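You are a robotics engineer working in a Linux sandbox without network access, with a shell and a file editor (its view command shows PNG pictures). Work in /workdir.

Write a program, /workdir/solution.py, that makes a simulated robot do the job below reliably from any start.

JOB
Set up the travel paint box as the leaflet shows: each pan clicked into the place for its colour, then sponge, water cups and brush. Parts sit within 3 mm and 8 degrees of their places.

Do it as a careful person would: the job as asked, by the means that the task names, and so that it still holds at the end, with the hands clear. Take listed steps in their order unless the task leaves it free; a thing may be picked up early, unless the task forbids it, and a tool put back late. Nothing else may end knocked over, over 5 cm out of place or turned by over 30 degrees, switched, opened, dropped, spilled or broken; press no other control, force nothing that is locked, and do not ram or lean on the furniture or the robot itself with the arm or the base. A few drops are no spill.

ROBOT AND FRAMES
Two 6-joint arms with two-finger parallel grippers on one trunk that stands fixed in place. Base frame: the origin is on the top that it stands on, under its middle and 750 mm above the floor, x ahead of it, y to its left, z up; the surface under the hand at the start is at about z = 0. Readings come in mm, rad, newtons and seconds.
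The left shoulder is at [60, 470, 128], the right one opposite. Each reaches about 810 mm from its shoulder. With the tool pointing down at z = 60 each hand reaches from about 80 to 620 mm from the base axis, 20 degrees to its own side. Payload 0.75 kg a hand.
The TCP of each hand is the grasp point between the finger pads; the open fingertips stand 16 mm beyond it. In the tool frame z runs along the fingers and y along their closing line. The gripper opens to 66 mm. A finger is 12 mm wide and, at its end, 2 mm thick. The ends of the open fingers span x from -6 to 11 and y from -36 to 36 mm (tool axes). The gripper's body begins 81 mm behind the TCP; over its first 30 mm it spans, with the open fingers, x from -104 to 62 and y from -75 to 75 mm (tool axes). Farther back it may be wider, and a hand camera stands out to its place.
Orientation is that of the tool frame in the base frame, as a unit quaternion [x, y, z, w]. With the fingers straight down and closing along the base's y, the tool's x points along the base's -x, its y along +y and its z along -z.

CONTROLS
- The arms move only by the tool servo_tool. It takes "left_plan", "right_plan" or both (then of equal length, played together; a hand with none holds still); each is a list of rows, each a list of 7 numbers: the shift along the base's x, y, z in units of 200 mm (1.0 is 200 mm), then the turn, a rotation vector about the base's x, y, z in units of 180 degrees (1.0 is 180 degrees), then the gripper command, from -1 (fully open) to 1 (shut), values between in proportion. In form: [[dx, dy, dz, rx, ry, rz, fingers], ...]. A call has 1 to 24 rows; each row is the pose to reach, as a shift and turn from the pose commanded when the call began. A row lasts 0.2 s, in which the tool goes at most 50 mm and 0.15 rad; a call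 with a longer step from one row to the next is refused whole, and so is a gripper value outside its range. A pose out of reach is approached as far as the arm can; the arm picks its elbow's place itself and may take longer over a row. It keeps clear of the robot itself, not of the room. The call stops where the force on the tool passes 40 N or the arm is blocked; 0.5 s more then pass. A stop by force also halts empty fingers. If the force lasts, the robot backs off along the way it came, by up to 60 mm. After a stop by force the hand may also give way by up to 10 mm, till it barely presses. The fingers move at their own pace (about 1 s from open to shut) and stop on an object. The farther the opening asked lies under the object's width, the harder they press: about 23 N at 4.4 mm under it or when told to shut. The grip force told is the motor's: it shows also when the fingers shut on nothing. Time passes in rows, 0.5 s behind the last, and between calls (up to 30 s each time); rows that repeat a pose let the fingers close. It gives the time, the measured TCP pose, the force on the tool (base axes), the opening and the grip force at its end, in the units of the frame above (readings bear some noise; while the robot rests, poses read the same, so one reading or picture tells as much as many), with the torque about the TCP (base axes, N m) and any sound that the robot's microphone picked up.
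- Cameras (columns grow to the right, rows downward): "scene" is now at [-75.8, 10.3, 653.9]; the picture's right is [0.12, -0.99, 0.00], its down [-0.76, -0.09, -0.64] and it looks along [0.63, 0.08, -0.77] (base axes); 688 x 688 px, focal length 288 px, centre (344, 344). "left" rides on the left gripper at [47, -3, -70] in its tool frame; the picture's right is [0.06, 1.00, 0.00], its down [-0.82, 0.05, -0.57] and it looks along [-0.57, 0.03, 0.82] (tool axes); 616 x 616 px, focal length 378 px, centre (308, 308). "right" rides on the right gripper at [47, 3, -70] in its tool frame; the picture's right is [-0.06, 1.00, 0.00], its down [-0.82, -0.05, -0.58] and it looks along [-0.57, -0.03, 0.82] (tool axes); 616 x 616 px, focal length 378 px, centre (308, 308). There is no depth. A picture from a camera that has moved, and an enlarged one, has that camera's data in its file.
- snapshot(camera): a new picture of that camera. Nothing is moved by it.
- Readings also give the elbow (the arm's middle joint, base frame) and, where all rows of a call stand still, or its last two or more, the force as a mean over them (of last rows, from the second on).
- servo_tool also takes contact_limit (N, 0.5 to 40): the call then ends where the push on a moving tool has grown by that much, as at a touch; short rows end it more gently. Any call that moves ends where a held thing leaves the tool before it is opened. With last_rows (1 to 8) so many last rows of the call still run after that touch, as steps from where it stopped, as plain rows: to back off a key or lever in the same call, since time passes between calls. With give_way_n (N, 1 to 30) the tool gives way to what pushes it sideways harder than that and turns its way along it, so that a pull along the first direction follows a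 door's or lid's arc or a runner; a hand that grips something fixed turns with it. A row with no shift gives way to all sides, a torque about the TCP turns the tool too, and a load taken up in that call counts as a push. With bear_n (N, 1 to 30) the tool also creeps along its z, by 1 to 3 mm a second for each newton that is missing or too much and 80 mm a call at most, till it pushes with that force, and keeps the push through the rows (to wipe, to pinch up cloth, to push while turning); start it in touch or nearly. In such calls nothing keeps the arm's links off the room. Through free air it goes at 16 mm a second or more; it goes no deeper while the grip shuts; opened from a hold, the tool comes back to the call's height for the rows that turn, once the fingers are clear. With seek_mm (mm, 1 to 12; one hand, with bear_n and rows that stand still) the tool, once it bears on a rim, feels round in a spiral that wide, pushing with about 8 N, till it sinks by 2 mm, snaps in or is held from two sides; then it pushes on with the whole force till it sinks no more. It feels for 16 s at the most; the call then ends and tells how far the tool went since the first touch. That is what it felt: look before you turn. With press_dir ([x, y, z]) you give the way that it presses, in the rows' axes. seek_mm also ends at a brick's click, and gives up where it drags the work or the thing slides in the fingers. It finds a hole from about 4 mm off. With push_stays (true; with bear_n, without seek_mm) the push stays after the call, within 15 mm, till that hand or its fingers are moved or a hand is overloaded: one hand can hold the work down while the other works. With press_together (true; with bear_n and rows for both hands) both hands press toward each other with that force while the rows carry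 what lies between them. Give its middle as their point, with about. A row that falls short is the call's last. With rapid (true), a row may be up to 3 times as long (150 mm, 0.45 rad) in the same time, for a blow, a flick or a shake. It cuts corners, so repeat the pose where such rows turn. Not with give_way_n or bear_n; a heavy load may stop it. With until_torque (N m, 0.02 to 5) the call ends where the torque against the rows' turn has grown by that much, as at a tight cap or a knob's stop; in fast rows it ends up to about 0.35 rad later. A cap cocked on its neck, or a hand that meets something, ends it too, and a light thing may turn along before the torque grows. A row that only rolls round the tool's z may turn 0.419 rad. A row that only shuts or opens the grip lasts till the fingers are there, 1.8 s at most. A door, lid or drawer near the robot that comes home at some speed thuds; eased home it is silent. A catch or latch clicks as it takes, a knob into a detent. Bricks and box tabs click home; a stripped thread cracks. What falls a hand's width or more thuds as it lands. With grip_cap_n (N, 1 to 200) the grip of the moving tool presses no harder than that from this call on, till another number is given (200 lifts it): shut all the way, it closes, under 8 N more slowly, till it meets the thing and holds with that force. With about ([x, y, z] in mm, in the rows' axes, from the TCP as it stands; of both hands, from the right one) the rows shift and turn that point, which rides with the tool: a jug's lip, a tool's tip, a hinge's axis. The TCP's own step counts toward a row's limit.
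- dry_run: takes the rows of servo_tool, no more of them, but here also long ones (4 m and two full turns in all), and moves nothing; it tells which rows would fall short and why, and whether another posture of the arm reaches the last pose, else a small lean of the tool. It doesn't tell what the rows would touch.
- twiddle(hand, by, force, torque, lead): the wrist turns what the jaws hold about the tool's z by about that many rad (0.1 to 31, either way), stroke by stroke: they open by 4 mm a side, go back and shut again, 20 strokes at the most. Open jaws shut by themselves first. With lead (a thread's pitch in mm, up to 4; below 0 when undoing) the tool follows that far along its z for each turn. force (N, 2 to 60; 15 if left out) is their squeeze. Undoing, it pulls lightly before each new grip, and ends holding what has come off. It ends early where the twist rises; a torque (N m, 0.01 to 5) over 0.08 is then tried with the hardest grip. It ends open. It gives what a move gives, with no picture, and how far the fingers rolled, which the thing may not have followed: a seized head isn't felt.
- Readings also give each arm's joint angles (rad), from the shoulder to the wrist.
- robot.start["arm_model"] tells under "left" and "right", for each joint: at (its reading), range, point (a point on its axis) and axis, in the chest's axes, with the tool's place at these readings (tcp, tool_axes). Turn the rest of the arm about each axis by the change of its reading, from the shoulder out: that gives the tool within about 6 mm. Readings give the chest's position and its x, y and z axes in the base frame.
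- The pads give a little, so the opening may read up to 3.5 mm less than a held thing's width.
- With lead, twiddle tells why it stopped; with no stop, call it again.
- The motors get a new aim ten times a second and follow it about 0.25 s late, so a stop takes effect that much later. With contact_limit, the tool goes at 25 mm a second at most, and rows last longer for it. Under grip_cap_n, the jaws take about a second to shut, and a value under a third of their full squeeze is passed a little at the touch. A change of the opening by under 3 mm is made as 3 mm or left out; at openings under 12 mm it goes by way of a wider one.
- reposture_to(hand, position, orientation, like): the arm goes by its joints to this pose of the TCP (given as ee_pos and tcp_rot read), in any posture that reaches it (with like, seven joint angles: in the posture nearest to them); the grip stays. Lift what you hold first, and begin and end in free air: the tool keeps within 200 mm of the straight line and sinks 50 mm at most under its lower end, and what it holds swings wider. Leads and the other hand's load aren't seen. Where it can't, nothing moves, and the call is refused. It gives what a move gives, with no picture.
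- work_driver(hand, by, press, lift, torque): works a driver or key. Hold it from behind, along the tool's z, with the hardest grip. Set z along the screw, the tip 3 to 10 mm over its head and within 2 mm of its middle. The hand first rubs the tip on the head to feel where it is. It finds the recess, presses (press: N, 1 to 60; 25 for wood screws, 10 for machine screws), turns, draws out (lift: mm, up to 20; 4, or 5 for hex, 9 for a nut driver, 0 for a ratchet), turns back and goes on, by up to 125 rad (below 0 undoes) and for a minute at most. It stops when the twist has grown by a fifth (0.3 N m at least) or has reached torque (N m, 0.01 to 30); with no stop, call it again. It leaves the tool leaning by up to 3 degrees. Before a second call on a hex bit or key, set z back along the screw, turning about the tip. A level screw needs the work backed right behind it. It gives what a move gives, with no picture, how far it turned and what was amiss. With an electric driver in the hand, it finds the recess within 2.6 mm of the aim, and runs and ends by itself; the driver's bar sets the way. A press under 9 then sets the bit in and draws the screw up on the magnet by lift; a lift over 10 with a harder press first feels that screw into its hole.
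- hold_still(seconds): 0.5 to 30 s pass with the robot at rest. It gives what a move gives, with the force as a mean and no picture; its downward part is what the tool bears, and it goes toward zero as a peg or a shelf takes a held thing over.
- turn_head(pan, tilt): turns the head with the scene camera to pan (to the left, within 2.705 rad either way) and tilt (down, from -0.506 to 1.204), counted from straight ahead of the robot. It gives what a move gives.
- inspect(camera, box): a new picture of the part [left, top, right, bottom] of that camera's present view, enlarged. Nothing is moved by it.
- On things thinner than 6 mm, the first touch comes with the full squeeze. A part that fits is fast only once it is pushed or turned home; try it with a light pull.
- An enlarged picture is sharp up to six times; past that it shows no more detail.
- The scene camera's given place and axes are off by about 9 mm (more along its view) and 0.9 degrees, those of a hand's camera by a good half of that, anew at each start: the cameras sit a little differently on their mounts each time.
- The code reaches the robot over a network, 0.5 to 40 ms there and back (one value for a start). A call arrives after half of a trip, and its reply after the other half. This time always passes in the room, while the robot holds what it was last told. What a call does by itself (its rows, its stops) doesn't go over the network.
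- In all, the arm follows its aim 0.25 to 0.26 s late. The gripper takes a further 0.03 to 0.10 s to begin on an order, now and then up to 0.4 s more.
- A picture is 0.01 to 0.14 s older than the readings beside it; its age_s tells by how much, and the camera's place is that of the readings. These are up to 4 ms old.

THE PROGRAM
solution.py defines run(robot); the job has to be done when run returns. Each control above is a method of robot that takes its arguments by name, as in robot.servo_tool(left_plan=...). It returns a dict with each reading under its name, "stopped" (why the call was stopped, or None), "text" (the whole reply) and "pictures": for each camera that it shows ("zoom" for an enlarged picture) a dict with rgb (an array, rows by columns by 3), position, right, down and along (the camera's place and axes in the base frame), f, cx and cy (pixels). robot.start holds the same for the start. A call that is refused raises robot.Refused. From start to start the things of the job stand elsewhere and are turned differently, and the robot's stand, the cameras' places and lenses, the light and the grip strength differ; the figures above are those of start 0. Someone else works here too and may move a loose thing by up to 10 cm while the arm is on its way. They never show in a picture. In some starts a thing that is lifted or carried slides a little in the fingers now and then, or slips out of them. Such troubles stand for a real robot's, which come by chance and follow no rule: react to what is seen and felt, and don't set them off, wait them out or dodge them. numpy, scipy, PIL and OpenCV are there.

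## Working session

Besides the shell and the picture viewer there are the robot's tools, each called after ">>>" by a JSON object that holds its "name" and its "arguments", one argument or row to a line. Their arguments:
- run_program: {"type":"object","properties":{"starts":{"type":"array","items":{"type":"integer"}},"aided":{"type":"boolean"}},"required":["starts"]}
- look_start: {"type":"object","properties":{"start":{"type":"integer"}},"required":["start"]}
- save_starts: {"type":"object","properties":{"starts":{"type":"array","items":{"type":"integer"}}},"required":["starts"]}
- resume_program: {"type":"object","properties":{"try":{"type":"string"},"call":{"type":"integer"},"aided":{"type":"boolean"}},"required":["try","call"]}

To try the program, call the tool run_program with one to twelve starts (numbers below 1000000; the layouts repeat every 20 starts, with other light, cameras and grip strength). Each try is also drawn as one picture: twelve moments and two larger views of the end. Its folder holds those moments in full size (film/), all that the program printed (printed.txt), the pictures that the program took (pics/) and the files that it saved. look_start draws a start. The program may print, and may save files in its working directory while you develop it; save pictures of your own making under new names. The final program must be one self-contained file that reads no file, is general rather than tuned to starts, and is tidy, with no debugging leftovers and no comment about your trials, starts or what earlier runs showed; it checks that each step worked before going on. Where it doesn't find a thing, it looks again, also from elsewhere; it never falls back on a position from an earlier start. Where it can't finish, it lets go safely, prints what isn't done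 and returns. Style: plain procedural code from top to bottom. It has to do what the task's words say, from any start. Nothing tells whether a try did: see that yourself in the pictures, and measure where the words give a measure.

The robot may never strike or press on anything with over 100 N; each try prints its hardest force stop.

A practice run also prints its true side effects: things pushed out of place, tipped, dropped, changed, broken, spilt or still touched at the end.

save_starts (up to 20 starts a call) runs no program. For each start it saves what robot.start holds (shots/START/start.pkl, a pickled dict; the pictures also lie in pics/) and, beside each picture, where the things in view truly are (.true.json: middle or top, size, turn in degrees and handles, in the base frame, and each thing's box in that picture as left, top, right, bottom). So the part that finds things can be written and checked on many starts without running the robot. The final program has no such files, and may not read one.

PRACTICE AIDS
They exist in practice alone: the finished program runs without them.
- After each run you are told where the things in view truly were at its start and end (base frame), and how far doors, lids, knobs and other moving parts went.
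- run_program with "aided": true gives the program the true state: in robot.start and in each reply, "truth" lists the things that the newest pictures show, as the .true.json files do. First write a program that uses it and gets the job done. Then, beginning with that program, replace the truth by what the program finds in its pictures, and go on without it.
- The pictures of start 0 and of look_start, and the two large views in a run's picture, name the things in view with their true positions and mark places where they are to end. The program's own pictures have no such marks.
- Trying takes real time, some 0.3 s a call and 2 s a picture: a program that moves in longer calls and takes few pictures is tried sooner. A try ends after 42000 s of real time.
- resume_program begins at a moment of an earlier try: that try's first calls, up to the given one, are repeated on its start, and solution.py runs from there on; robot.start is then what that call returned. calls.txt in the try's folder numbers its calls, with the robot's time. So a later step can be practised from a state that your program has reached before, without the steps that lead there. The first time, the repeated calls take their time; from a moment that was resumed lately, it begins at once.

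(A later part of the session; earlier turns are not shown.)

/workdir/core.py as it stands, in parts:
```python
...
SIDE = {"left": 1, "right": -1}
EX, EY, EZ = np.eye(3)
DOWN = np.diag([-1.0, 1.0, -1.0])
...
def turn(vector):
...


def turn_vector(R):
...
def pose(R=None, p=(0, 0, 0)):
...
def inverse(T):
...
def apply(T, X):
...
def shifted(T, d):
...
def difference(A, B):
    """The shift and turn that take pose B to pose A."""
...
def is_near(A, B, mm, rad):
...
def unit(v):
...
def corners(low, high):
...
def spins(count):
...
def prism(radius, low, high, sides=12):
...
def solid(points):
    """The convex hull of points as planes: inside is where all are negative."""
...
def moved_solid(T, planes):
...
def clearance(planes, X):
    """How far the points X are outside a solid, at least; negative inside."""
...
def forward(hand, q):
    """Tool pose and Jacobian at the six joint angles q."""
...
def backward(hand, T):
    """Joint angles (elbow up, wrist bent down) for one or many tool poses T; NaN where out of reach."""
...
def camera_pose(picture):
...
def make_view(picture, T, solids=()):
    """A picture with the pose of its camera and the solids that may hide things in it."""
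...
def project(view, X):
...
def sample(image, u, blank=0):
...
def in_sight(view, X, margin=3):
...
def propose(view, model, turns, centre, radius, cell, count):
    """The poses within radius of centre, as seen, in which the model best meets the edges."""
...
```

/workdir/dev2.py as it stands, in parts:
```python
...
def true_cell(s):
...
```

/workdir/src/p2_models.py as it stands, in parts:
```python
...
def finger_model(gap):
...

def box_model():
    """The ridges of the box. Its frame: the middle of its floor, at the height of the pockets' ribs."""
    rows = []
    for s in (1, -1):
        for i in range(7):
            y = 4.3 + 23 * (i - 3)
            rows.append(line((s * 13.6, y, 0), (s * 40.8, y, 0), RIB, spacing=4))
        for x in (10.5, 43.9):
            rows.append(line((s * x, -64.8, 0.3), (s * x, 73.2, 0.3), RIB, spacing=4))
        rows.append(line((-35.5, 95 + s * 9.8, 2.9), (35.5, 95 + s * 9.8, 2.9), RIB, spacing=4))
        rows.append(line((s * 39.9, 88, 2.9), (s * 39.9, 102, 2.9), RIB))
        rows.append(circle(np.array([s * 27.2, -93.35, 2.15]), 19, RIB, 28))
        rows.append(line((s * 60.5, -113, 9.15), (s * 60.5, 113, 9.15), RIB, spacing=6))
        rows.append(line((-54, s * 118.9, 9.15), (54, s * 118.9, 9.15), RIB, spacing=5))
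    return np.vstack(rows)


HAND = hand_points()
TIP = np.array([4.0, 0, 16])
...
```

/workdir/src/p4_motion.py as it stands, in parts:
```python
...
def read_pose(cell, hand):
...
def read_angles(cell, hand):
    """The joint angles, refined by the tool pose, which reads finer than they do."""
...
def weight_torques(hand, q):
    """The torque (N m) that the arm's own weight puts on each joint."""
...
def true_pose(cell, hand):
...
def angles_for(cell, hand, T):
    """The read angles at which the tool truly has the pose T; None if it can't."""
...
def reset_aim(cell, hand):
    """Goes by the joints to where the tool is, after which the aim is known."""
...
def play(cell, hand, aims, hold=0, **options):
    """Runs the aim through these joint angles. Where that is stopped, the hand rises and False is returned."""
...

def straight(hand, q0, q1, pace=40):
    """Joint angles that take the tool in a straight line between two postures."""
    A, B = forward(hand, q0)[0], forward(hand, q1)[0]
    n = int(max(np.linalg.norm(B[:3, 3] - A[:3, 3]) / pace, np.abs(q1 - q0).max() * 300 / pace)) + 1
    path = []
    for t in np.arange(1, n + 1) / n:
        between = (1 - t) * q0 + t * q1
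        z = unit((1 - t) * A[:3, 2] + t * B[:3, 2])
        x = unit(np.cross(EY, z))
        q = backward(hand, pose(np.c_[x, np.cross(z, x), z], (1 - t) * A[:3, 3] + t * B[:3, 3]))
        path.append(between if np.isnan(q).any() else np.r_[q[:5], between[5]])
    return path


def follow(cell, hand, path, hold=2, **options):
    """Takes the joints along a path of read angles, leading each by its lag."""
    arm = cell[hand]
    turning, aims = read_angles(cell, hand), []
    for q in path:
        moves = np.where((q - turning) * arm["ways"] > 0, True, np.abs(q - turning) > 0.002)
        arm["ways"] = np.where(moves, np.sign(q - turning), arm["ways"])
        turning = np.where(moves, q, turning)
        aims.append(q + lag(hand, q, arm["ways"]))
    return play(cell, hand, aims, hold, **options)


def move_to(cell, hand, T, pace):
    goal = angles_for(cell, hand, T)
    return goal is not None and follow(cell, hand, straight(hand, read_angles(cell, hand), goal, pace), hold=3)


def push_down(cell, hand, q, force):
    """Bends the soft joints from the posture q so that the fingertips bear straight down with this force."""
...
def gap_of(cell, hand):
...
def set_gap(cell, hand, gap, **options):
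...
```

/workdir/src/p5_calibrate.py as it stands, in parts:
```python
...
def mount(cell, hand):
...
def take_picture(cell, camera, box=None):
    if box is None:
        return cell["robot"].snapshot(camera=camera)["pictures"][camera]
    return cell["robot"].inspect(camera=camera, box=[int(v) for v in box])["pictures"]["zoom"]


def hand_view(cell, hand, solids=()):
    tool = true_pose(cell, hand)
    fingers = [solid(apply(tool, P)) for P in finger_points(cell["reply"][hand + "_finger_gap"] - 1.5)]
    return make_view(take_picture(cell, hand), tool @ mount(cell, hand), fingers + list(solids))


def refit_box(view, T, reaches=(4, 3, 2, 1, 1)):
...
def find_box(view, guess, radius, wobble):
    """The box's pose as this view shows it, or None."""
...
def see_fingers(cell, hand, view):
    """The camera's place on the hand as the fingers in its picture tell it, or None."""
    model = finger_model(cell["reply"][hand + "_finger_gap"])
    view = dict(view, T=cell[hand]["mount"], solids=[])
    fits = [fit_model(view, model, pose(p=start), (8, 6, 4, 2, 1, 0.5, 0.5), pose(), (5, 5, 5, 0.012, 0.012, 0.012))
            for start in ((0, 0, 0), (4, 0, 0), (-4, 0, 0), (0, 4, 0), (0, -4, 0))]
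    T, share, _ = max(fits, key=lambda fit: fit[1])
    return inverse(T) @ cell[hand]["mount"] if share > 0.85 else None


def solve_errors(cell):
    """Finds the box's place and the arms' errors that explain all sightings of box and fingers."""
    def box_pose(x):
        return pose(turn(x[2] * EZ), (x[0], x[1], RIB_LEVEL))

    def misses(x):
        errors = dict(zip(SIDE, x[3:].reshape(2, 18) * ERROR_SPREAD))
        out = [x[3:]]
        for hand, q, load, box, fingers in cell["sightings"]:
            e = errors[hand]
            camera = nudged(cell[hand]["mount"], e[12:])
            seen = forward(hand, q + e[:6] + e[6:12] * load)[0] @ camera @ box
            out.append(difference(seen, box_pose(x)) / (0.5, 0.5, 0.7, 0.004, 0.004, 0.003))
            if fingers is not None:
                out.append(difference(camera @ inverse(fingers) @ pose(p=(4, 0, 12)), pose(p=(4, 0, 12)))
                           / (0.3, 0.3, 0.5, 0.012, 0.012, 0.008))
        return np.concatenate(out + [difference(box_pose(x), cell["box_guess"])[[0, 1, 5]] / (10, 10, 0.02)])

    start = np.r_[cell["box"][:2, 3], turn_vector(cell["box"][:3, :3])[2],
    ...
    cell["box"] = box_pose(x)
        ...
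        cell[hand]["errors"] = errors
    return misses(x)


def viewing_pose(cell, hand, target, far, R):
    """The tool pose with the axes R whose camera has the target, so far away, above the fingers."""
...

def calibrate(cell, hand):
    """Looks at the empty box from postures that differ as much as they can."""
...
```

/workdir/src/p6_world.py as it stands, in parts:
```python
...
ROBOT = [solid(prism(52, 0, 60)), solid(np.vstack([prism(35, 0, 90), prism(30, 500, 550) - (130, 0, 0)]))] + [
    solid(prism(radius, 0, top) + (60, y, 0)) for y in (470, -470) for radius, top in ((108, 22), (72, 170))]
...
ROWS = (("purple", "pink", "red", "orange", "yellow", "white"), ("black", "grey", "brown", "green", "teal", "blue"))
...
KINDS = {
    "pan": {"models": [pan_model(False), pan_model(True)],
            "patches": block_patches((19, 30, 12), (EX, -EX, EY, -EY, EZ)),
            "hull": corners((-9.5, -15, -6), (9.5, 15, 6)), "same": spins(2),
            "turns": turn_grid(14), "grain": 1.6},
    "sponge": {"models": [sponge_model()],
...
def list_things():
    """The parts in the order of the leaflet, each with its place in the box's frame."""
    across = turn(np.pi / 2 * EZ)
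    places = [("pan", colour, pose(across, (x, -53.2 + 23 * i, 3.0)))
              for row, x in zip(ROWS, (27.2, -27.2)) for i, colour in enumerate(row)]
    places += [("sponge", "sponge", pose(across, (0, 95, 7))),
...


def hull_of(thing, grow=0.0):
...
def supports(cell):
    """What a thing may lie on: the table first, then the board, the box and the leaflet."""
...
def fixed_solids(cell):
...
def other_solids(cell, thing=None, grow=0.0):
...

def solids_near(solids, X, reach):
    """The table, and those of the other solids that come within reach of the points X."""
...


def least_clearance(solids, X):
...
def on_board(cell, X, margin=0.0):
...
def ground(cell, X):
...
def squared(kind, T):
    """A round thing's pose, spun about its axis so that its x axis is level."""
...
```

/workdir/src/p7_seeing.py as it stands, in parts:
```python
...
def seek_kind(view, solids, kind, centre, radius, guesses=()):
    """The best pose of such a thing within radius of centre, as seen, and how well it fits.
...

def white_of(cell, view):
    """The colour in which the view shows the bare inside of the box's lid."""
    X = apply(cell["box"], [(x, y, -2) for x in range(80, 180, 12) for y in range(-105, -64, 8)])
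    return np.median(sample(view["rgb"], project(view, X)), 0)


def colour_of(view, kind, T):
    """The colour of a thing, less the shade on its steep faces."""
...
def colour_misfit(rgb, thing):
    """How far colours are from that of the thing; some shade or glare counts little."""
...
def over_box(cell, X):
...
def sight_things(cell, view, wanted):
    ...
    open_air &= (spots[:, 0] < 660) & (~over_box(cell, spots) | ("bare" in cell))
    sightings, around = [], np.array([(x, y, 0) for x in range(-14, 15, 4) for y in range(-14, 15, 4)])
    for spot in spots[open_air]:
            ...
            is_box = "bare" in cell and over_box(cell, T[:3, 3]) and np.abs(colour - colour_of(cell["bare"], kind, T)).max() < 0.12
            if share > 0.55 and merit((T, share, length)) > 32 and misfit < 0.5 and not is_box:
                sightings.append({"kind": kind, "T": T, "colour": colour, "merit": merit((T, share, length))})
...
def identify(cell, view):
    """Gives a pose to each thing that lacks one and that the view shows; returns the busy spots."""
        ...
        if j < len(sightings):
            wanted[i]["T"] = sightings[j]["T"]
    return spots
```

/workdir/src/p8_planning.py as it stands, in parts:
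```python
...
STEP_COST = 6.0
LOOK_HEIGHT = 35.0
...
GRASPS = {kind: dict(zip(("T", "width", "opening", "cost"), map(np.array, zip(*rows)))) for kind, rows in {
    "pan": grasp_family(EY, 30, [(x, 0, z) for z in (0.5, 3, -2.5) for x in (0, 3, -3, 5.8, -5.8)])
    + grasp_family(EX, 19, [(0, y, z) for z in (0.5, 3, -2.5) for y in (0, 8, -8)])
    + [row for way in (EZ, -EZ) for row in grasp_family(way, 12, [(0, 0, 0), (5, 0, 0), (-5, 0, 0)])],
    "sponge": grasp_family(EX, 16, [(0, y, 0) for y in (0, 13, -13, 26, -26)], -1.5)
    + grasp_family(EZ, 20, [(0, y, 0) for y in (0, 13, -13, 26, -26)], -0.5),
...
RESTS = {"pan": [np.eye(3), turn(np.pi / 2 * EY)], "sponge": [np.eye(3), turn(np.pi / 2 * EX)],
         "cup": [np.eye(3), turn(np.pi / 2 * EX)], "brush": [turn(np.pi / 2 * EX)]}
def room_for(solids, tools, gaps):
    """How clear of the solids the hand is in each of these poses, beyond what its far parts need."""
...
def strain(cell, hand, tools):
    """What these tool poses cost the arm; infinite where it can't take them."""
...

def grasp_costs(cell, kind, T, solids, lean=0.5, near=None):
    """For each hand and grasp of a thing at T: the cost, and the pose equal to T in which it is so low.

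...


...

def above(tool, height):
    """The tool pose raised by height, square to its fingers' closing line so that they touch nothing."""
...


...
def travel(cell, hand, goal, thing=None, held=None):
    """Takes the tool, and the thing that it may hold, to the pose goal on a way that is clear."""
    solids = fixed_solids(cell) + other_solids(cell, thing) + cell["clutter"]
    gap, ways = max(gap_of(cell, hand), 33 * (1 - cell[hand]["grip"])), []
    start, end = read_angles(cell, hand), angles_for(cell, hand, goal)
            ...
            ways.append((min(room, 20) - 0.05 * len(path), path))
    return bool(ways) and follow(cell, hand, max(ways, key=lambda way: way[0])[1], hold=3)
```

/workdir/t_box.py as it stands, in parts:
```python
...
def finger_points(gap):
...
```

View /tmp/v.png

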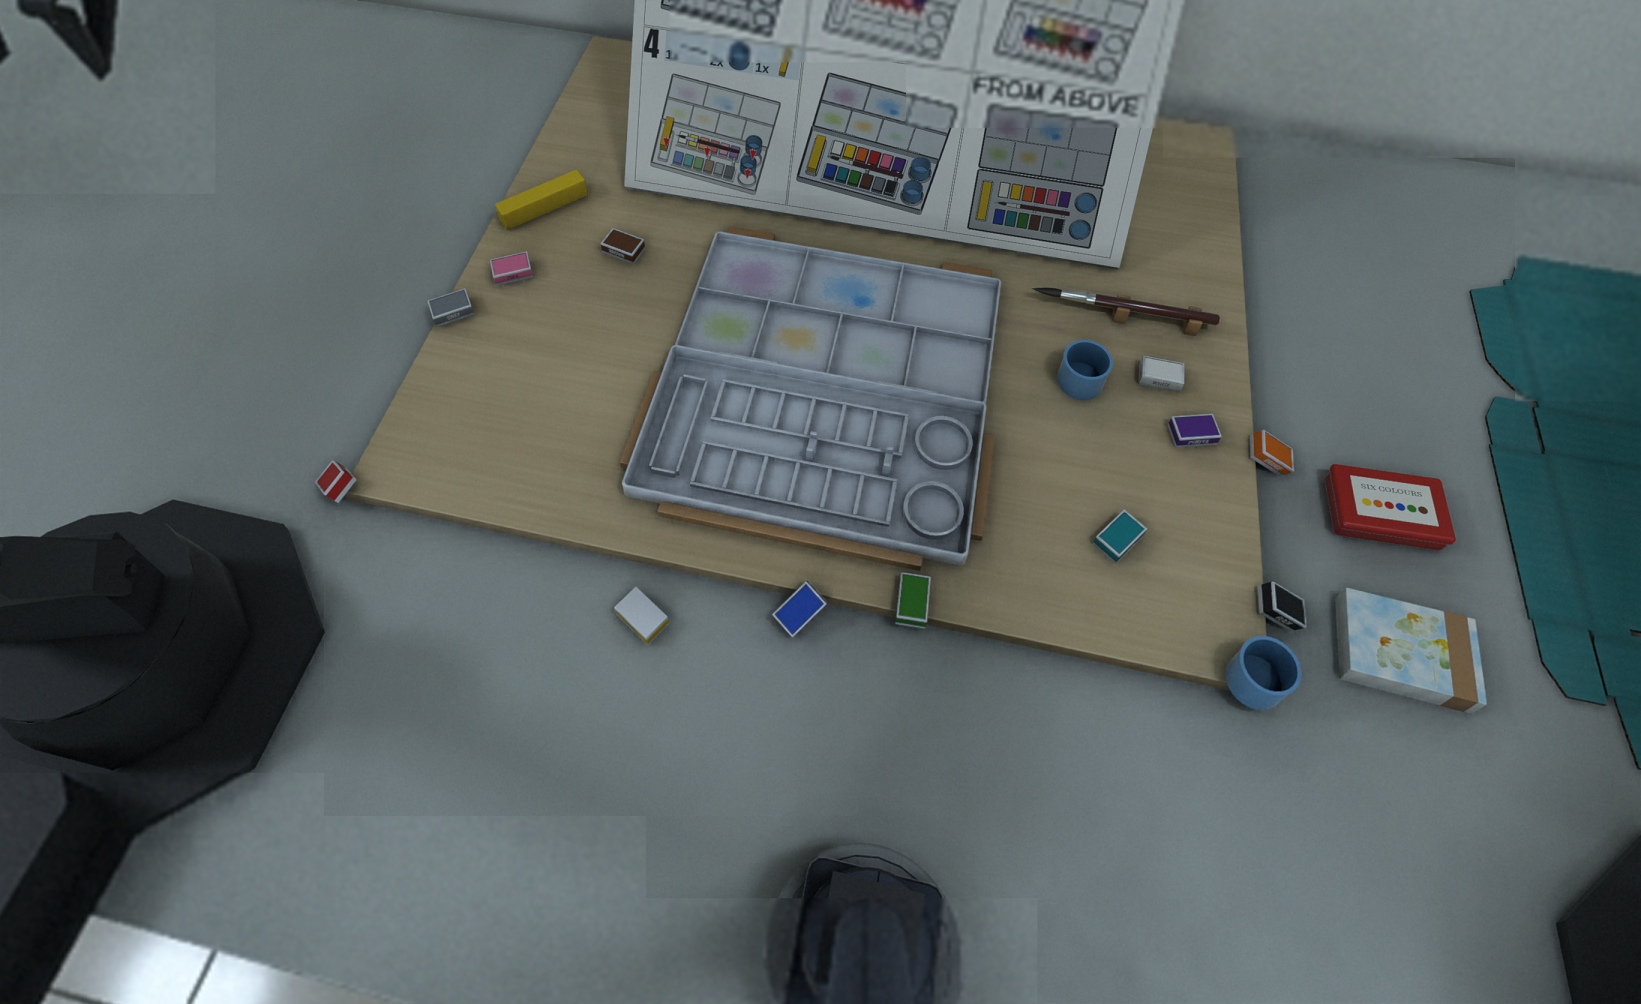

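```bash
cd /workdir && python - <<'E'
import re
def sub(fn,a,b):
    s=open(fn).read(); assert s.count(a)==1,(fn,a,s.count(a)); open(fn,'w').write(s.replace(a,b))

# models
sub('src/p2_models.py','def box_model():','''def finger_solids(gap):
    return [solid(HAND[HAND[:, 3] == s, :3] + s * (gap / 2 - 0.75) * EY) for s in (1, -1)]


def box_model():''')
# motion
sub('src/p4_motion.py','''def move_to(cell, hand, T, pace):
    goal = angles_for(cell, hand, T)
    return goal is not None and follow(cell, hand, straight(hand, read_angles(cell, hand), goal, pace), hold=3)
''','''def move_to(cell, hand, poses, pace):
    """Takes the tool in straight lines through these true poses, pace mm a row."""
    stations = [read_angles(cell, hand)] + [angles_for(cell, hand, T) for T in poses]
    if any(q is None for q in stations):
        return False
    return follow(cell, hand, [q for a, b in zip(stations, stations[1:]) for q in straight(hand, a, b, pace)])
''')
sub('src/p4_motion.py','def follow(cell, hand, path, hold=2, **options):','def follow(cell, hand, path):')
sub('src/p4_motion.py','return play(cell, hand, aims, hold, **options)','return play(cell, hand, aims, hold=3)')
sub('src/p4_motion.py','def straight(hand, q0, q1, pace=40):','def straight(hand, q0, q1, pace):')
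# world
sub('src/p6_world.py','''    places = [("pan", colour, pose(across, (x, -53.2 + 23 * i, 3.0)))
              for row, x in zip(ROWS, (27.2, -27.2)) for i, colour in enumerate(row)]''','''    places = [("pan", row[i], pose(across, (x, -53.2 + 23 * i, 3.0)))
              for row, x in zip(ROWS, (27.2, -27.2)) for i in (0, 2, 4, 1, 3, 5)]''')
sub('src/p6_world.py','''"""The parts in the order of the leaflet, each with its place in the box's frame."""''','''"""The parts in the order of the leaflet, each with its place in the box's frame.

    Within a row, the pans beside the brush rests come first, while there is room to hold them by their sides."""''')
sub('src/p6_world.py','''def solids_near(''','''def obstacles(cell, thing=None):
    return fixed_solids(cell) + other_solids(cell, thing) + cell["clutter"]


def solids_near(''')
sub('src/p7_seeing.py','> 32 and misfit','> 35 and misfit')
sub('src/p7_seeing.py','wanted[i]["T"] = sightings[j]["T"]','wanted[i]["T"] = squared(wanted[i]["kind"], sightings[j]["T"])')

s=open('src/p8_planning.py').read()
a=s.index('def grasp_costs'); b=s.index('def above(')
s=s[:a]+'''def tool_costs(cell, tools, openings, solids, lean):
    """For each hand, what it costs to take these tool poses. A tool that leans by lean costs one."""
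    tilt, roll = np.arccos(np.clip(-tools[:, 2, 2], -1, 1)), tools[:, 2, 1]
    costs = np.array([np.maximum(strain(cell, hand, tools), strain(cell, hand, shifted(tools, 45 * EZ))) for hand in SIDE])
    costs += np.where((tilt < 2.4 * lean) & (np.abs(roll) < 0.6), (tilt / lean) ** 2 + (roll / 0.3) ** 2, np.inf)
    fit = costs.min(0) < np.inf
    if fit.any():
        room = room_for(solids, tools[fit], np.broadcast_to(openings, len(tools))[fit])
        costs[:, fit] += np.where(room < -0.5, np.inf, (np.maximum(3 - room, 0) / 1.3) ** 2)
    return costs


def grasp_costs(cell, kind, T, solids, lean=0.5, near=None):
    """For each hand and grasp of a thing at T: the cost, and the pose equal to T in which it is so low.

    A tool that is turned far from the pose near costs more."""
    grasps = GRASPS[kind]
    equals = T @ np.array([pose(R) for R in KINDS[kind]["same"]])
    tools = equals[:, None] @ grasps["T"]
    downward = np.nonzero((tools[..., 2, 2] < -0.3) & (np.abs(tools[..., 2, 1]) < 0.6))
    costs = np.full((2,) + tools.shape[:2], np.inf)
    costs[:, downward[0], downward[1]] = tool_costs(cell, tools[downward], grasps["opening"][downward[1]], solids, lean)
    if near is not None:
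        costs += 0.5 * np.minimum(np.abs(tools - near)[..., :3, :3].sum((2, 3)), 3)
    return costs.min(1), equals[costs.argmin(1)]


def free_spots(cell, thing):
    """Poses in which the thing can lie well apart from all else, on the table or on the board."""
    shape, poses = KINDS[thing["kind"]], []
    solids = obstacles(cell, thing)[2:]
    spots = [(-165, y) for y in range(-280, 281, 80)] + [(x, y) for x in (-40, 50) for y in (-250, -185, 185, 250)]
    for spot in apply(cell["box"], np.c_[spots, np.zeros(len(spots))]):
        for rest in RESTS[thing["kind"]]:
            alike = len([R for R in shape["same"] if np.allclose(rest @ R @ rest.T @ EZ, EZ)])
            for yaw in spins(8)[:max(1, 8 // alike)]:
                T = pose(yaw @ rest, (*spot[:2], ground(cell, spot) - (shape["hull"] @ rest[2]).min()))
                X = apply(T, shape["skin"])
                if least_clearance(solids, X) > 18 and np.ptp(ground(cell, X + 12 * unit(X - T[:3, 3]))) == 0:
                    poses.append(T)
    return poses


def plan_ways(cell, thing, aside):
    """For each hand and grasp: where to take the thing next, and the cost from there to its place.

    The cheapest way may lead over free spots, to change hands or to turn the thing upright.
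    With aside, any free spot will do."""
    kind, solids, gripping = thing["kind"], obstacles(cell, thing), GRASPS[thing["kind"]]["cost"]
    goals = [grasp_costs(cell, kind, cell["box"] @ thing["place"], solids, lean=0.25)]
    if aside or (grasp_costs(cell, kind, thing["T"], solids)[0] + goals[0][0] + gripping).min() > STEP_COST + 2:
        goals += [grasp_costs(cell, kind, T, solids) for T in free_spots(cell, thing)]
    tables, poses = (np.array(column) for column in zip(*goals))
    values = np.r_[np.inf if aside else 0.0, np.full(len(goals) - 1, 0.0 if aside else np.inf)]
    for _ in range(3):
        onward = (tables + values[:, None, None]).min(0) + gripping
        values[1:] = np.minimum(values[1:], (tables[1:] + onward).min((1, 2)) + STEP_COST)
    totals = tables + values[:, None, None] + gripping
    best = totals.argmin(0)
    return {"cost": totals.min(0), "goal": np.take_along_axis(poses, best[None, ..., None, None], 0)[0], "final": best == 0}


def choose_move(cell, thing, ways, near=None):
    """The best hand and grasp with which to begin one of these ways, or None."""
    grasps = GRASPS[thing["kind"]]
    costs, poses = grasp_costs(cell, thing["kind"], thing["T"], obstacles(cell, thing), near=near)
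    i, g = np.unravel_index(np.argmin(costs + ways["cost"]), costs.shape)
    if costs[i, g] + ways["cost"][i, g] == np.inf:
        return None
    return {"hand": list(SIDE)[i], "tool": poses[i, g] @ grasps["T"][g], "held": inverse(grasps["T"][g]),
            "width": grasps["width"][g], "opening": grasps["opening"][g],
            "goal": ways["goal"][i, g], "final": ways["final"][i, g], "cost": costs[i, g] + ways["cost"][i, g]}


'''+s[b:]
s=s.replace('''    solids = fixed_solids(cell) + other_solids(cell, thing) + cell["clutter"]
    gap, ways =''','''    solids = obstacles(cell, thing)
    gap, ways =''').replace("key=lambda way: way[0])[1], hold=3)","key=lambda way: way[0])[1])")
open('src/p8_planning.py','w').write(s)

s=open('src/p5_calibrate.py').read()
s=s.replace('''    fingers = [solid(apply(tool, P)) for P in finger_points(cell["reply"][hand + "_finger_gap"] - 1.5)]
''','''    fingers = [moved_solid(tool, planes) for planes in finger_solids(gap_of(cell, hand))]
''').replace('''    return make_view(take_picture(cell, hand), tool @ mount(cell, hand), fingers + list(solids))''',
'''    view = make_view(take_picture(cell, hand), tool @ mount(cell, hand), fingers + list(solids))
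    return dict(view, white=cell[hand]["white"])''').replace('finger_model(cell["reply"][hand + "_finger_gap"])','finger_model(gap_of(cell, hand))')
a=s.index('def calibrate(')
s=s[:a]+'''def calibration_poses(cell, hand):
    """Tool poses from which the camera sees the box, in postures that differ as much as they can."""
    random, tools = np.random.default_rng(0), []
    for _ in range(1500):
        R = turn(np.r_[random.uniform(-0.55, 0.55, 2), 0]) @ turn(random.uniform(-np.pi, np.pi) * EZ) @ DOWN
        T = viewing_pose(cell, hand, cell["box"][:3, 3], random.uniform(170, 290), R)
        q = angles_for(cell, hand, T)
        if q is not None and abs(q[5]) < 2.7 and T[2, 3] > 85 and -(T @ mount(cell, hand))[2, 2] > 0.72:
            tools.append(T)
    tools = np.array(tools)
    tools = tools[room_for(fixed_solids(cell), tools, 66) > 40]
    q = backward(hand, tools)
    chosen = [np.argmin(np.abs(q[:, 3]) + np.abs(q[:, 1] + q[:, 2] + q[:, 4] - np.pi))]
    for _ in range(8):
        chosen.append(np.argmax(np.linalg.norm((q[:, None] - q[chosen]) * (3, 3, 2, 1.5, 1.5, 0.5), axis=2).min(1)))
    return tools[sorted(chosen, key=lambda i: q[i, 5])]


def calibrate(cell, hand):
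    """Learns the arm's errors, and its camera's white, from pictures of the empty box."""
    shots, earlier = [], cell["sightings"]
    for T in calibration_poses(cell, hand):
        if travel(cell, hand, T):
            view = hand_view(cell, hand)
            shots.append((read_angles(cell, hand), view, see_fingers(cell, hand, view)))
    for search in (True, False):
        cell["sightings"], errors = list(earlier), cell[hand]["errors"]
        for q, view, fingers in shots:
            load = weight_torques(hand, q)
            view["T"] = forward(hand, q + errors[:6] + errors[6:12] * load)[0] @ mount(cell, hand)
            box, share, _ = (find_box(view, cell["box"], 45, 0.1), 1, 0) if search else refit_box(view, cell["box"])
            if box is not None and share > 0.6:
                cell["sightings"].append((hand, q, load, inverse(view["T"]) @ box, fingers))
        solve_errors(cell)
    cell[hand]["white"] = white_of(cell, [view for _, view, _ in shots])
    return len(cell["sightings"]) - len(earlier) >= 5
'''
s=s.replace("    return misses(x)\n","")
open('src/p5_calibrate.py','w').write(s)
sub('src/p7_seeing.py','''def white_of(cell, view):
    """The colour in which the view shows the bare inside of the box's lid."""''','''def white_of(cell, views):
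    """The colour in which these views show the bare inside of the box's lid."""''')
sub('src/p7_seeing.py','''    return np.median(sample(view["rgb"], project(view, X)), 0)''','''    return np.median(np.vstack([sample(view["rgb"], project(view, X))[in_sight(view, X)] for view in views]), 0)''')
E
cat > src/p9_task.py <<'E'


# ---------------------------------------------------------------- looking round

def parking_pose(hand):
    return pose(DOWN, (300, 540 * SIDE[hand], 280))


def park(cell, hands):
    for hand in hands:
        if not is_near(true_pose(cell, hand), parking_pose(hand), 50, 0.3):
            travel(cell, hand, parking_pose(hand))


def take_turn(cell, hand, gap):
    """Sends the other hand out of the way; this one opens to gap as it moves next."""
    park(cell, [other for other in SIDE if other != hand])
    cell[hand]["grip"] = 1 - gap / 33


def scene_view(cell, area):
    """One sharp picture from the head that shows the points area, put together from enlarged ones."""
    head = cell["head"]
    u, side = project(head, area), int(0.42 * head["f"])
    size = np.array(head["rgb"].shape[1::-1])
    counts = np.minimum(np.ceil(np.ptp(u, axis=0) / side), size // side).astype(int)
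    left, top = np.clip((u.min(0) + u.max(0) - counts * side) / 2, 0, size - counts * side).astype(int)
    tiles = [[take_picture(cell, "scene", (x, y, x + side, y + side)) for x in left + side * np.arange(counts[0])]
             for y in top + side * np.arange(counts[1])]
    rgb = np.vstack([np.hstack([tile["rgb"] for tile in row]) for row in tiles])
    return dict(make_view(dict(tiles[0][0], rgb=rgb), head["T"]), white=head.get("white"))


def level_box(T):
    return pose(turn(turn_vector(T[:3, :3])[2] * EZ), (*T[:2, 3], RIB_LEVEL))


def seek_box(cell):
    """Looks over the table for the box. Gives the view and the box's pose in it, or None."""
    for pan, tilt in ((0, 1.0), (0.3, 0.9), (-0.3, 0.9)):
        send(cell, "turn_head", pan=pan, tilt=tilt)
        whole = take_picture(cell, "scene")
        cell["head"] = make_view(whole, camera_pose(whole))
        view = scene_view(cell, corners((60, -600, 0), (620, 600, 0)))
        for yaw in (0, 0.25, -0.25):
            for place in ((x, y, RIB_LEVEL) for x in (300, 450) for y in (0, 170, -170)):
                box = find_box(view, pose(turn(yaw * EZ), place), 110, 0.1)
                if box is not None:
                    return view, box
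    return None


def note_things(cell, view):
    """Finds the parts in a view from the head; what else stands beside the board is kept as clutter."""
    view["solids"] = supports(cell)[1:3] + ROBOT
    spots = identify(cell, view)
    spots = spots[~on_board(cell, spots, -35) & (least_clearance(other_solids(cell) + ROBOT, spots[:, None]) > 22)]
    groups = [spots[np.linalg.norm(spots - spot, axis=1) < 70] * (1, 1, 0) for spot in spots]
    cell["clutter"] = [solid(np.vstack(group[:, None] + prism(6, 0, 30, 6))) for group in groups]


def search_with_hands(cell, wanted):
    """Looks down from one place after another until the wanted things are found."""
    for y in (0, 170, 340, -170, -340):
        for x in (0, -150, 130):
            if all(thing["T"] is not None for thing in wanted):
                return
            target = apply(cell["box"], (x, y, 0))
            options = [(hand, viewing_pose(cell, hand, target, 260, R @ DOWN)) for hand in SIDE for R in spins(8)]
            hand, tool = min(options, key=lambda option: strain(cell, option[0], option[1][None])[0]
                             + max(30 - room_for(fixed_solids(cell), option[1][None], 66)[0], 0))
            take_turn(cell, hand, 66)
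            if travel(cell, hand, tool):
                identify(cell, hand_view(cell, hand, supports(cell)[1:3] + ROBOT))


def search(cell, wanted):
    """Finds all loose parts anew from the head, and the wanted ones also from elsewhere if need be."""
    park(cell, SIDE)
    for thing in cell["things"]:
        if not thing["done"]:
            thing["T"] = None
    note_things(cell, scene_view(cell, apply(cell["box"], corners((-240, -470, -18), (330, 470, 0)))))
    search_with_hands(cell, wanted)


def see_box(cell, view):
    """The box's pose in a hand's view, or None. As the box may slide, this renews its place."""
    box, share, _ = refit_box(view, cell["box"])
    if share < 0.55:
        box = find_box(view, cell["box"], 20, 0.05)
    if box is not None:
        cell["box"] = level_box(box)
        for thing in cell["things"]:
            if thing["done"]:
                thing["T"] = cell["box"] @ thing["place"]
    return box


def look_at(cell, hand, thing):
    """Renews the thing's pose from close by. It becomes None where the thing isn't seen there."""
    kind, view = thing["kind"], hand_view(cell, hand, other_solids(cell, thing, -1.2))
    box = see_box(cell, dict(view, solids=view["solids"] + [hull_of(thing, 2)])) if over_box(cell, thing["T"][:3, 3]) else None
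    thing["seated"] = box is not None and is_seated(view, box, thing)
    if thing["seated"]:
        thing["T"] = box @ thing["place"]
        return True
    T, share, _ = seek_kind(view, supports(cell) + other_solids(cell, thing), kind, thing["T"][:3, 3], 14, [thing["T"]])
    is_there = share > 0.5 and colour_misfit(colour_of(view, kind, T), thing) < 0.55
    thing["T"] = squared(kind, T) if is_there else None
    return is_there


def is_seated(view, box, thing):
    """Whether the view shows the thing in its place."""
    kind, place = thing["kind"], box @ thing["place"]
    model = KINDS[kind]["models"][thing["name"] == "white"]
    T, share, _ = fit_model(view, model, place, (3, 2, 1, 0.6), spread=(3, 3, 2, 0.2, 0.2, 0.2))
    is_close = is_near(aligned(kind, T, place), place, 2.3, 0.1)
    return share > 0.5 and is_close and colour_misfit(colour_of(view, kind, T), thing) < 0.55


def aligned(kind, T, like):
    """A round thing's pose, spun about its axis to be like another."""
    if kind not in ("cup", "brush"):
        return T
    x = unit(np.cross(like[:3, 1], T[:3, 2]))
    return pose(np.c_[x, np.cross(T[:3, 2], x), T[:3, 2]], T[:3, 3])


def see_held(cell, hand, view, thing, meant):
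    """The pose in the tool's frame of the held thing, which may have slid from the one meant; or None."""
    shape = KINDS[thing["kind"]]
    model = shape["models"][thing["name"] == "white"]
    view = dict(view, T=mount(cell, hand), solids=finger_solids(gap_of(cell, hand)))
    turns = np.array([turn(a * EY) @ meant[:3, :3] for a in np.arange(-0.6, 0.61, 0.04)])
    fits = [fit_model(view, model, T, shape["grain"] * np.array([2, 1.2, 0.7, 0.4, 0.3]), meant, (5, 0.4, 5, 0.02, 0.3, 0.02))
            for T in propose(view, model, turns, meant[:3, 3], 14, shape["grain"], 4) + [meant]]
    T, share, _ = max(fits, key=merit)
    return aligned(thing["kind"], T, meant) if share > 0.45 else None


# ---------------------------------------------------------------- handling the parts

SQUEEZE = {"pan": 18, "sponge": 8, "cup": 9, "brush": 12}


def holds(cell, move):
    return max(move["width"] - 7, 4) < gap_of(cell, move["hand"]) < move["width"] + 3.5


def let_go(cell, hand, opening):
    set_gap(cell, hand, opening)
    return move_to(cell, hand, [above(true_pose(cell, hand), LOOK_HEIGHT)], 8)


def pick_up(cell, thing, ways):
    """Goes to the thing, looks at it and lifts it. Gives the move so begun, or None."""
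    move = choose_move(cell, thing, ways)
    for _ in range(3):
        if move is None:
            return None
        hand, aimed_at = move["hand"], move["tool"]
        take_turn(cell, hand, move["opening"])
        if not travel(cell, hand, above(aimed_at, LOOK_HEIGHT)) or not look_at(cell, hand, thing):
            return None
        move = choose_move(cell, thing, ways, near=aimed_at)
        if move is not None and move["hand"] == hand and is_near(move["tool"], aimed_at, 15, 0.4):
            break
    else:
        return None
    set_gap(cell, hand, move["opening"])
    if move_to(cell, hand, [above(move["tool"], 20), move["tool"]], 7) and is_near(true_pose(cell, hand), move["tool"], 4, 0.1):
        set_gap(cell, hand, 0, grip_cap_n=SQUEEZE[thing["kind"]])
        if holds(cell, move) and move_to(cell, hand, [above(move["tool"], 25)], 8) and holds(cell, move):
            return move
    let_go(cell, hand, move["opening"])
    return None


def spot_for(cell, hand, thing, held, opening):
    """The best free spot on which to lay down the thing as it is held, or None."""
    goals = np.array([T @ pose(R) for T in free_spots(cell, thing) for R in KINDS[thing["kind"]]["same"]])
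    costs = tool_costs(cell, goals @ inverse(held), opening, obstacles(cell, thing), 0.5)[list(SIDE).index(hand)]
    return goals[np.argmin(costs)] if costs.min() < np.inf else None


def take_aim(cell, thing, move):
    """Looks how the thing sits in the fingers and where its goal is; gives the tool pose that joins them."""
    hand = move["hand"]
    view = hand_view(cell, hand, other_solids(cell, thing, -1.2))
    held = see_held(cell, hand, view, thing, move["meant"])
    if held is not None:
        move["held"] = held
    thing["T"] = true_pose(cell, hand) @ move["held"]
    if move["final"]:
        box = see_box(cell, dict(view, solids=view["solids"] + [hull_of(thing, 1)]))
        if box is not None:
            move["goal"] = box @ move["place"]
    return move["goal"] @ inverse(move["held"])


def put_down(cell, thing, move):
    """Carries the held thing to its goal, lowers it until it is fully down, and lets go."""
    hand = move["hand"]
    move.update(meant=move["held"], place=inverse(cell["box"]) @ move["goal"])
    tool, height = move["goal"] @ inverse(move["held"]), 30
    for tries_left in range(7, -1, -1):
        arrived = travel(cell, hand, above(tool, height), thing, move["held"]) if height == 30 else move_to(
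            cell, hand, [above(tool, height)], 6)
        if not holds(cell, move):
            thing["T"] = None
            return
        tool = take_aim(cell, thing, move)
        fits = angles_for(cell, hand, tool) is not None and room_for(obstacles(cell, thing), tool[None], move["opening"])[0] > -2
        spot = None if fits else spot_for(cell, hand, thing, move["held"], move["opening"])
        if spot is not None and tries_left:
            move.update(goal=spot, final=False)
            tool, height = spot @ inverse(move["held"]), 30
        elif tries_left and (not arrived or height == 30 and move["final"]):
            height = 10 if arrived else 30
        else:
            move_to(cell, hand, [above(tool, 7), above(tool, -1.5)], 3)
            if not move["final"] or (true_pose(cell, hand) @ move["held"])[2, 3] < move["goal"][2, 3] + 2.3:
                break
            height = 10
    thing["T"] = true_pose(cell, hand) @ move["held"]
    let_go(cell, hand, move["opening"])
    look_at(cell, hand, thing)


def click_in(cell, thing):
    """Presses on the pan with both fingertips, harder each time, until it is heard to snap in."""
    top = shifted(thing["T"], 6 * EZ)
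    tools = np.array([top @ pose(R @ DOWN) @ pose(p=-TIP) for R in spins(2)])
    costs = tool_costs(cell, shifted(tools, 3 * EZ), 13, obstacles(cell, thing), 0.5)
    costs += [[0 if is_near(true_pose(cell, hand), tool, 80, 1.5) else 1.5 for tool in tools] for hand in SIDE]
    i, j = np.unravel_index(np.argmin(costs), costs.shape)
    hand, tool = list(SIDE)[i], tools[j]
    take_turn(cell, hand, 13)
    if not (travel(cell, hand, above(tool, 20)) and look_at(cell, hand, thing) and thing["seated"]):
        return False
    tool, snaps = shifted(tool, thing["T"][:3, 3] + 6 * EZ - top[:3, 3]), cell["snaps"]
    if move_to(cell, hand, [above(tool, 8), tool], 4):
        touch = read_angles(cell, hand)
        for force in (14, 22, 29, 35):
            if not push_down(cell, hand, touch, force) or cell["snaps"] > snaps:
                break
    move_to(cell, hand, [above(tool, 25)], 8)
    return cell["snaps"] > snaps


def move_once(cell, thing, aside=False):
    """Takes the thing one step on the way to its place. Returns False where there is no way."""
    ways = plan_ways(cell, thing, aside)
    if choose_move(cell, thing, ways) is None:
        return False
    move = pick_up(cell, thing, ways)
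    if move is not None:
        put_down(cell, thing, move)
    return True


def make_room(cell, thing):
    """Moves aside the loose part that is nearest to the thing or to its place."""
    points = np.array([thing["T"][:3, 3], apply(cell["box"], thing["place"][:3, 3])])
    loose = [other for other in cell["things"] if other is not thing and other["T"] is not None and not other["done"]]
    near = [other for other in loose if clearance(hull_of(other), points).min() < 60]
    return any(move_once(cell, other, aside=True) for other in sorted(near, key=lambda other: clearance(hull_of(other), points).min()))


def install(cell, thing):
    """Works on one part until it sits in its place; a pan must also have clicked."""
    thing["seated"] = False
    for _ in range(8):
        if thing["T"] is None:
            search(cell, [thing])
        if thing["T"] is None:
            return
        snaps = cell["snaps"]
        if not move_once(cell, thing) and not make_room(cell, thing):
            cell["clutter"] = []
        if thing["T"] is not None and thing["seated"]:
            thing["done"] = thing["kind"] != "pan" or cell["snaps"] > snaps or click_in(cell, thing)
        if thing["done"]:
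            return


def check_box(cell):
    """Looks at the box from the head and marks the parts that aren't in their places as not done."""
    park(cell, SIDE)
    view = scene_view(cell, apply(cell["box"], corners((-70, -125, -5), (70, 125, 25))))
    box = refit_box(dict(view, solids=other_solids(cell)), cell["box"])[0]
    for thing in cell["things"]:
        if thing["done"] and not is_seated(dict(view, solids=other_solids(cell, thing, -1.2)), box, thing):
            thing.update(done=False, T=None)


# ---------------------------------------------------------------- the job

def get_ready(cell):
    """Finds the box, calibrates the arms and the head on it, and finds the parts."""
    for hand in SIDE:
        move_to(cell, hand, [parking_pose(hand)], 40)
        reset_aim(cell, hand)
    found = seek_box(cell)
    if found is None:
        return False
    view, box = found
    cell["box"] = cell["box_guess"] = level_box(box)
    for hand in SIDE:
        take_turn(cell, hand, 66)
        if not (calibrate(cell, hand) or calibrate(cell, hand)):
            return False
    view["T"] = cell["head"]["T"] = cell["box"] @ inverse(box) @ view["T"]
    view["white"] = cell["head"]["white"] = white_of(cell, [view])
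    note_things(cell, view)
    cell["bare"] = view
    search_with_hands(cell, cell["things"])
    return True


def run(robot):
    cell = {"robot": robot, "reply": robot.start, "snaps": 0, "sightings": [], "things": list_things(), "clutter": []}
    for hand in SIDE:
        tool = read_pose(cell, hand)
        cell[hand] = {"aim": tool, "grip": -1.0, "ways": np.zeros(6), "errors": np.zeros(18), "white": None,
                      "mount": inverse(tool) @ camera_pose(robot.start["pictures"][hand])}
    if get_ready(cell):
        for _ in range(3):
            for thing in cell["things"]:
                if not thing["done"]:
                    install(cell, thing)
            check_box(cell)
            if all(thing["done"] for thing in cell["things"]):
                break
    missing = [thing["name"] for thing in cell["things"] if not thing["done"]]
    print("Not done: " + ", ".join(missing) if missing else "The paint box is set up.")
E
cat > devhook.py <<'E'


# ================================================================ DEV ONLY
import pickle, time, traceback
LOG=[]; _f=open('trace.txt','w'); _t0=time.time(); NPIC=[2]
np.set_printoptions(linewidth=200,suppress=True,precision=1)
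def D(A,B): return difference(A,B)*[1,1,1,57.3,57.3,57.3]
def tr(*a): print(*a,file=_f,flush=True)
_send=send
def send(cell, control, **arguments):
    reply=_send(cell,control,**arguments)
    d={k:v for k,v in reply.items() if k!='pictures'}; d.update(control=control,args=arguments,aim={h:cell[h]['aim'].copy() for h in SIDE}); LOG.append(d)
    if reply.get('stopped') or reply.get('heard'): tr('      !! call',len(LOG),'t=%.0f'%reply['time'],'stopped',reply.get('stopped'),'heard',reply.get('heard'))
    return reply
_take_picture=take_picture
def take_picture(cell,camera,box=None):
    p=_take_picture(cell,camera,box); NPIC[0]+=1
    LOG.append(dict(control='picture',camera=camera,box=box,age=p.get('age_s'),n=NPIC[0],
        T=cell.get('head',{}).get('T') if camera=='scene' else true_pose(cell,camera)@mount(cell,camera),tool=None if camera=='scene' else true_pose(cell,camera),
        gap=None if camera=='scene' else cell['reply'][camera+'_finger_gap'],boxpose=cell.get('box'),things=[dict(t) for t in cell['things']],white=cell.get('head' if camera=='scene' else camera,{}).get('white')))
    return p
def wrap(name,after):
    f=globals()[name]
    def g(*a,**k):
        before={id(x):dict(x) for x in a if isinstance(x,dict)}; t=time.process_time()
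        r=f(*a,**k); after(r,before,time.process_time()-t,*a,**k); return r
    globals()[name]=g
tl=lambda T:np.degrees(np.arccos(np.clip(-T[2,2],-1,1)))
LAST={}
def _fm(r,b,t,*a,**k): LAST['fit']=r
def _keep(key):
    def f(r,b,t,*a,**k): LAST[key]=r
    return f
_fit_model=fit_model
FITS=[]
def fit_model(*a,**k):
    r=_fit_model(*a,**k); FITS.append(r); return r
wrap('seek_kind',_keep('seek')); wrap('refit_box',_keep('box')); wrap('colour_misfit',_keep('col'))
wrap('calibrate',lambda r,b,t,cell,h:tr('calibrate',h,r,len(cell['sightings']),cell[h]['errors']*np.r_[[57]*6,[1000]*6,1,1,1,57,57,57],'box',D(cell['box'],pose()),'white',cell[h]['white'],'cpu %.0f'%t))
wrap('identify',lambda r,b,t,cell,v:tr('identify pic',NPIC[0],'missing',[x['name'] for x in cell['things'] if x['T'] is None],'cpu %.0f'%t))
wrap('note_things',lambda r,b,t,cell,v:tr('  clutter',len(cell['clutter']),[(x['name'],x['T'][:3,3].round().tolist(),round(180-tl(x['T']))) for x in cell['things'] if x['T'] is not None and not x['done']]))
def _look(r,b,t,cell,h,th):
    T0=b[id(th)]['T']
    tr('    look pic',NPIC[0],th['name'],'SEATED' if th['seated'] else ('NOT THERE' if not r else 'moved %s at %s tilt %.0f'%(D(th['T'],T0),th['T'][:3,3],180-tl(th['T'])))+' share %.2f len %.0f col %.2f'%(*LAST['seek'][1:],LAST['col']))
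wrap('look_at',_look)
def _seated(r,b,t,v,box,th):
    T,share,L=FITS[-1]; P=box@th['place']
    tr('      seated?',th['name'],r,D(aligned(th['kind'],T,P),P),'share %.2f len %.0f col %.2f'%(share,L,colour_misfit(colour_of(v,th['kind'],T),th)))
wrap('is_seated',_seated)
wrap('see_box',lambda r,b,t,cell,v:tr('      box',None if r is None else D(r,b[id(cell)]['box']),'share %.2f len %.0f'%LAST['box'][1:]))
wrap('see_held',lambda r,b,t,cell,h,v,th,meant:tr('    held pic',NPIC[0],None if r is None else D(r,meant),'share %.2f len %.0f'%max(FITS[-5:],key=merit)[1:],'gap',gap_of(cell,h)))
wrap('plan_ways',lambda r,b,t,cell,th,aside:tr(' plan',th['name'],'aside' if aside else '','cpu %.0f'%t,'call',len(LOG),'t=%.0f'%cell['reply']['time']))
wrap('pick_up',lambda m,b,t,cell,th,ways:tr('  PICK',th['name'],'FAILED' if m is None else '%s w%d o%d tilt %.0f>%.0f %s cost %.1f gap %.1f'%(m['hand'],m['width'],m['opening'],tl(m['tool']),tl(m['goal']@inverse(m['held'])),'final' if m['final'] else m['goal'][:3,3],m['cost'],gap_of(cell,m['hand']))))
wrap('move_to',lambda r,b,t,cell,h,P,pace:tr('        move',r,D(true_pose(cell,h),P[-1]),'F',np.array(cell['reply'][h+'_wrist_force']),'z %.0f'%P[-1][2,3]))
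wrap('travel',lambda r,b,t,cell,h,G,*a:tr('        travel',h,r,D(true_pose(cell,h),G)))
wrap('set_gap',lambda r,b,t,cell,h,g,**k:tr('        gap',g,'->',gap_of(cell,h),cell['reply'][h+'_finger_force']))
wrap('push_down',lambda r,b,t,cell,h,q,F:tr('        push',F,r,'F',np.array(cell['reply'][h+'_wrist_force']),D(read_pose(cell,h),forward(h,q)[0])))
wrap('click_in',lambda r,b,t,cell,th:tr('  CLICK',th['name'],r))
wrap('spot_for',lambda r,b,t,*a:tr('  SPOT_FOR',None if r is None else r[:3,3]))
wrap('install',lambda r,b,t,cell,th:tr('== INSTALL',th['name'],th['done'],'cpu %.0f real %.0f'%(t,time.time()-_t0)))
wrap('get_ready',lambda r,b,t,cell:(LAST.update(cell=cell),tr('ready',r,'cpu %.0f real %.0f'%(t,time.time()-_t0))))
_run=run
def run(robot):
    try: _run(robot)
    except Exception: tr(traceback.format_exc()); print(traceback.format_exc()[-600:])
    pickle.dump(LOG,open('log.pkl','wb'))
    if 'cell' in LAST: pickle.dump({k:v for k,v in LAST['cell'].items() if k not in('robot','reply','bare')},open('cell.pkl','wb'))
    print('calls',len(LOG),'real %.0f cpu %.0f'%(time.time()-_t0,time.process_time()))
E
./build.sh devhook.py
cat > t_plan.py <<'E'
from dev2 import *
import time,sys
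F=pickle.load(open('/tmp/fits20.pkl','rb'))+pickle.load(open('/tmp/fits30.pkl','rb'))
def cell_for(s):
    cell,truth,V=true_cell(s)
    for h in SIDE: cell[h]=dict(errors=np.zeros(18))
    for _,t,T,R,q,L in [f for f in F if f[0]==s]:
        th=[th for th in cell['things'] if th['T'] is None and (th['name']==t['name'].split()[0] or th['kind']!='pan' and th['kind'] in t['name'])][0]
        th['T']=squared(th['kind'],pose(R[:3,:3],t['centre'])); th['tilt']=t['tilt']
    B=cell['box']; cell['clutter']=[solid(apply(B,corners((5,-445,-18),(72,-355,10)))),solid(apply(B,corners((-95,-445,-18),(-25,-355,0))))]
    return cell
tl=lambda T:np.degrees(np.arccos(np.clip(-T[2,2],-1,1)))
if __name__=='__main__':
  for s in range(int(sys.argv[1]),int(sys.argv[2])):
    cell=cell_for(s); t0=time.time(); n=0; out=[]
    for th in cell['things']:
        steps=[]; p0=th['T'][:3,3].round()
        for k in range(5):
            m=choose_move(cell,th,plan_ways(cell,th,False))
            if m is None: steps.append('NONE'); break
            G=m['goal']@inverse(m['held']); n+=1
            steps.append('%s%d/%.0f>%.0f%s c%.0f'%(m['hand'][0],m['width'],tl(m['tool']),tl(G),'' if m['final'] else '@%.0f,%.0f'%tuple(m['goal'][:2,3]),m['cost'])); th['T']=m['goal']
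            if m['final']: th['done']=True; break
        if m is None or th['tilt']>50 or len(steps)>2 or m['cost']>6: out.append('   %s %s t%d: %s'%(th['name'],p0[:2],th['tilt'],' | '.join(steps)))
    print(s,'moves',n,'%.0fs'%(time.time()-t0)); print('\n'.join(out),flush=True)
E
export OMP_NUM_THREADS=1 OPENBLAS_NUM_THREADS=1; (timeout 500 python t_plan.py 20 25 > /tmp/a.txt 2>&1 &  timeout 500 python t_plan.py 25 30 > /tmp/b.txt 2>&1; wait); cat /tmp/a.txt /tmp/b.txt
```

```text
20 moves 19 32s
   red [197. 406.] t39: l30/37>10 c9
   yellow [156. 171.] t180: l30/41>50@342,340 c23 | l30/60>30 c10
21 moves 18 18s
   pink [165. 367.] t90: l12/10>10@342,390 c18 | l30/60>30 c11
   teal [ 233. -167.] t0: l19/30>30 c7
   brush [466. -72.] t9: r8/20>20 c7
22 moves 20 28s
   black [175. -53.] t90: l12/10>10@342,275 c19 | l30/50>40@342,340 c12 | l19/0>0 c0
23 moves 20 24s
   purple [171.  21.] t90: l30/2>0@342,340 c18 | l30/60>30 c12
   front cup [ 157. -140.] t90: r34/50>40@252,-160 c12 | r34/0>0 c0
24 moves 21 55s
   orange [167. -50.] t90: l12/10>10@342,340 c18 | l30/60>30 c11
   grey [171. 108.] t90: l30/2>0@342,340 c18 | l30/60>30 c11
   blue [425. 419.] t90: l30/50>40@342,340 c12 | l30/0>0 c0
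25 moves 17 8s

26 moves 22 29s
   red [389. 422.] t90: l30/50>40@127,210 c12 | l19/0>0 c0
   pink [179. 120.] t90: l30/2>0@342,275 c18 | l30/50>40@127,210 c11 | l30/0>0 c0
27 moves 18 12s
   pink [174. 229.] t90: l30/51>40@127,210 c12 | l30/0>0 c0
   green [ 410. -240.] t90: r30/40>50@252,-160 c16 | r30/20>20 c4
28 moves 18 17s
   sponge [169. 204.] t90: l20/30>60@252,240 c24 | l16/60>30 c10
29 moves 17 8s
   red [173. 297.] t90: l30/51>40@252,240 c15 | l19/10>10 c1
```

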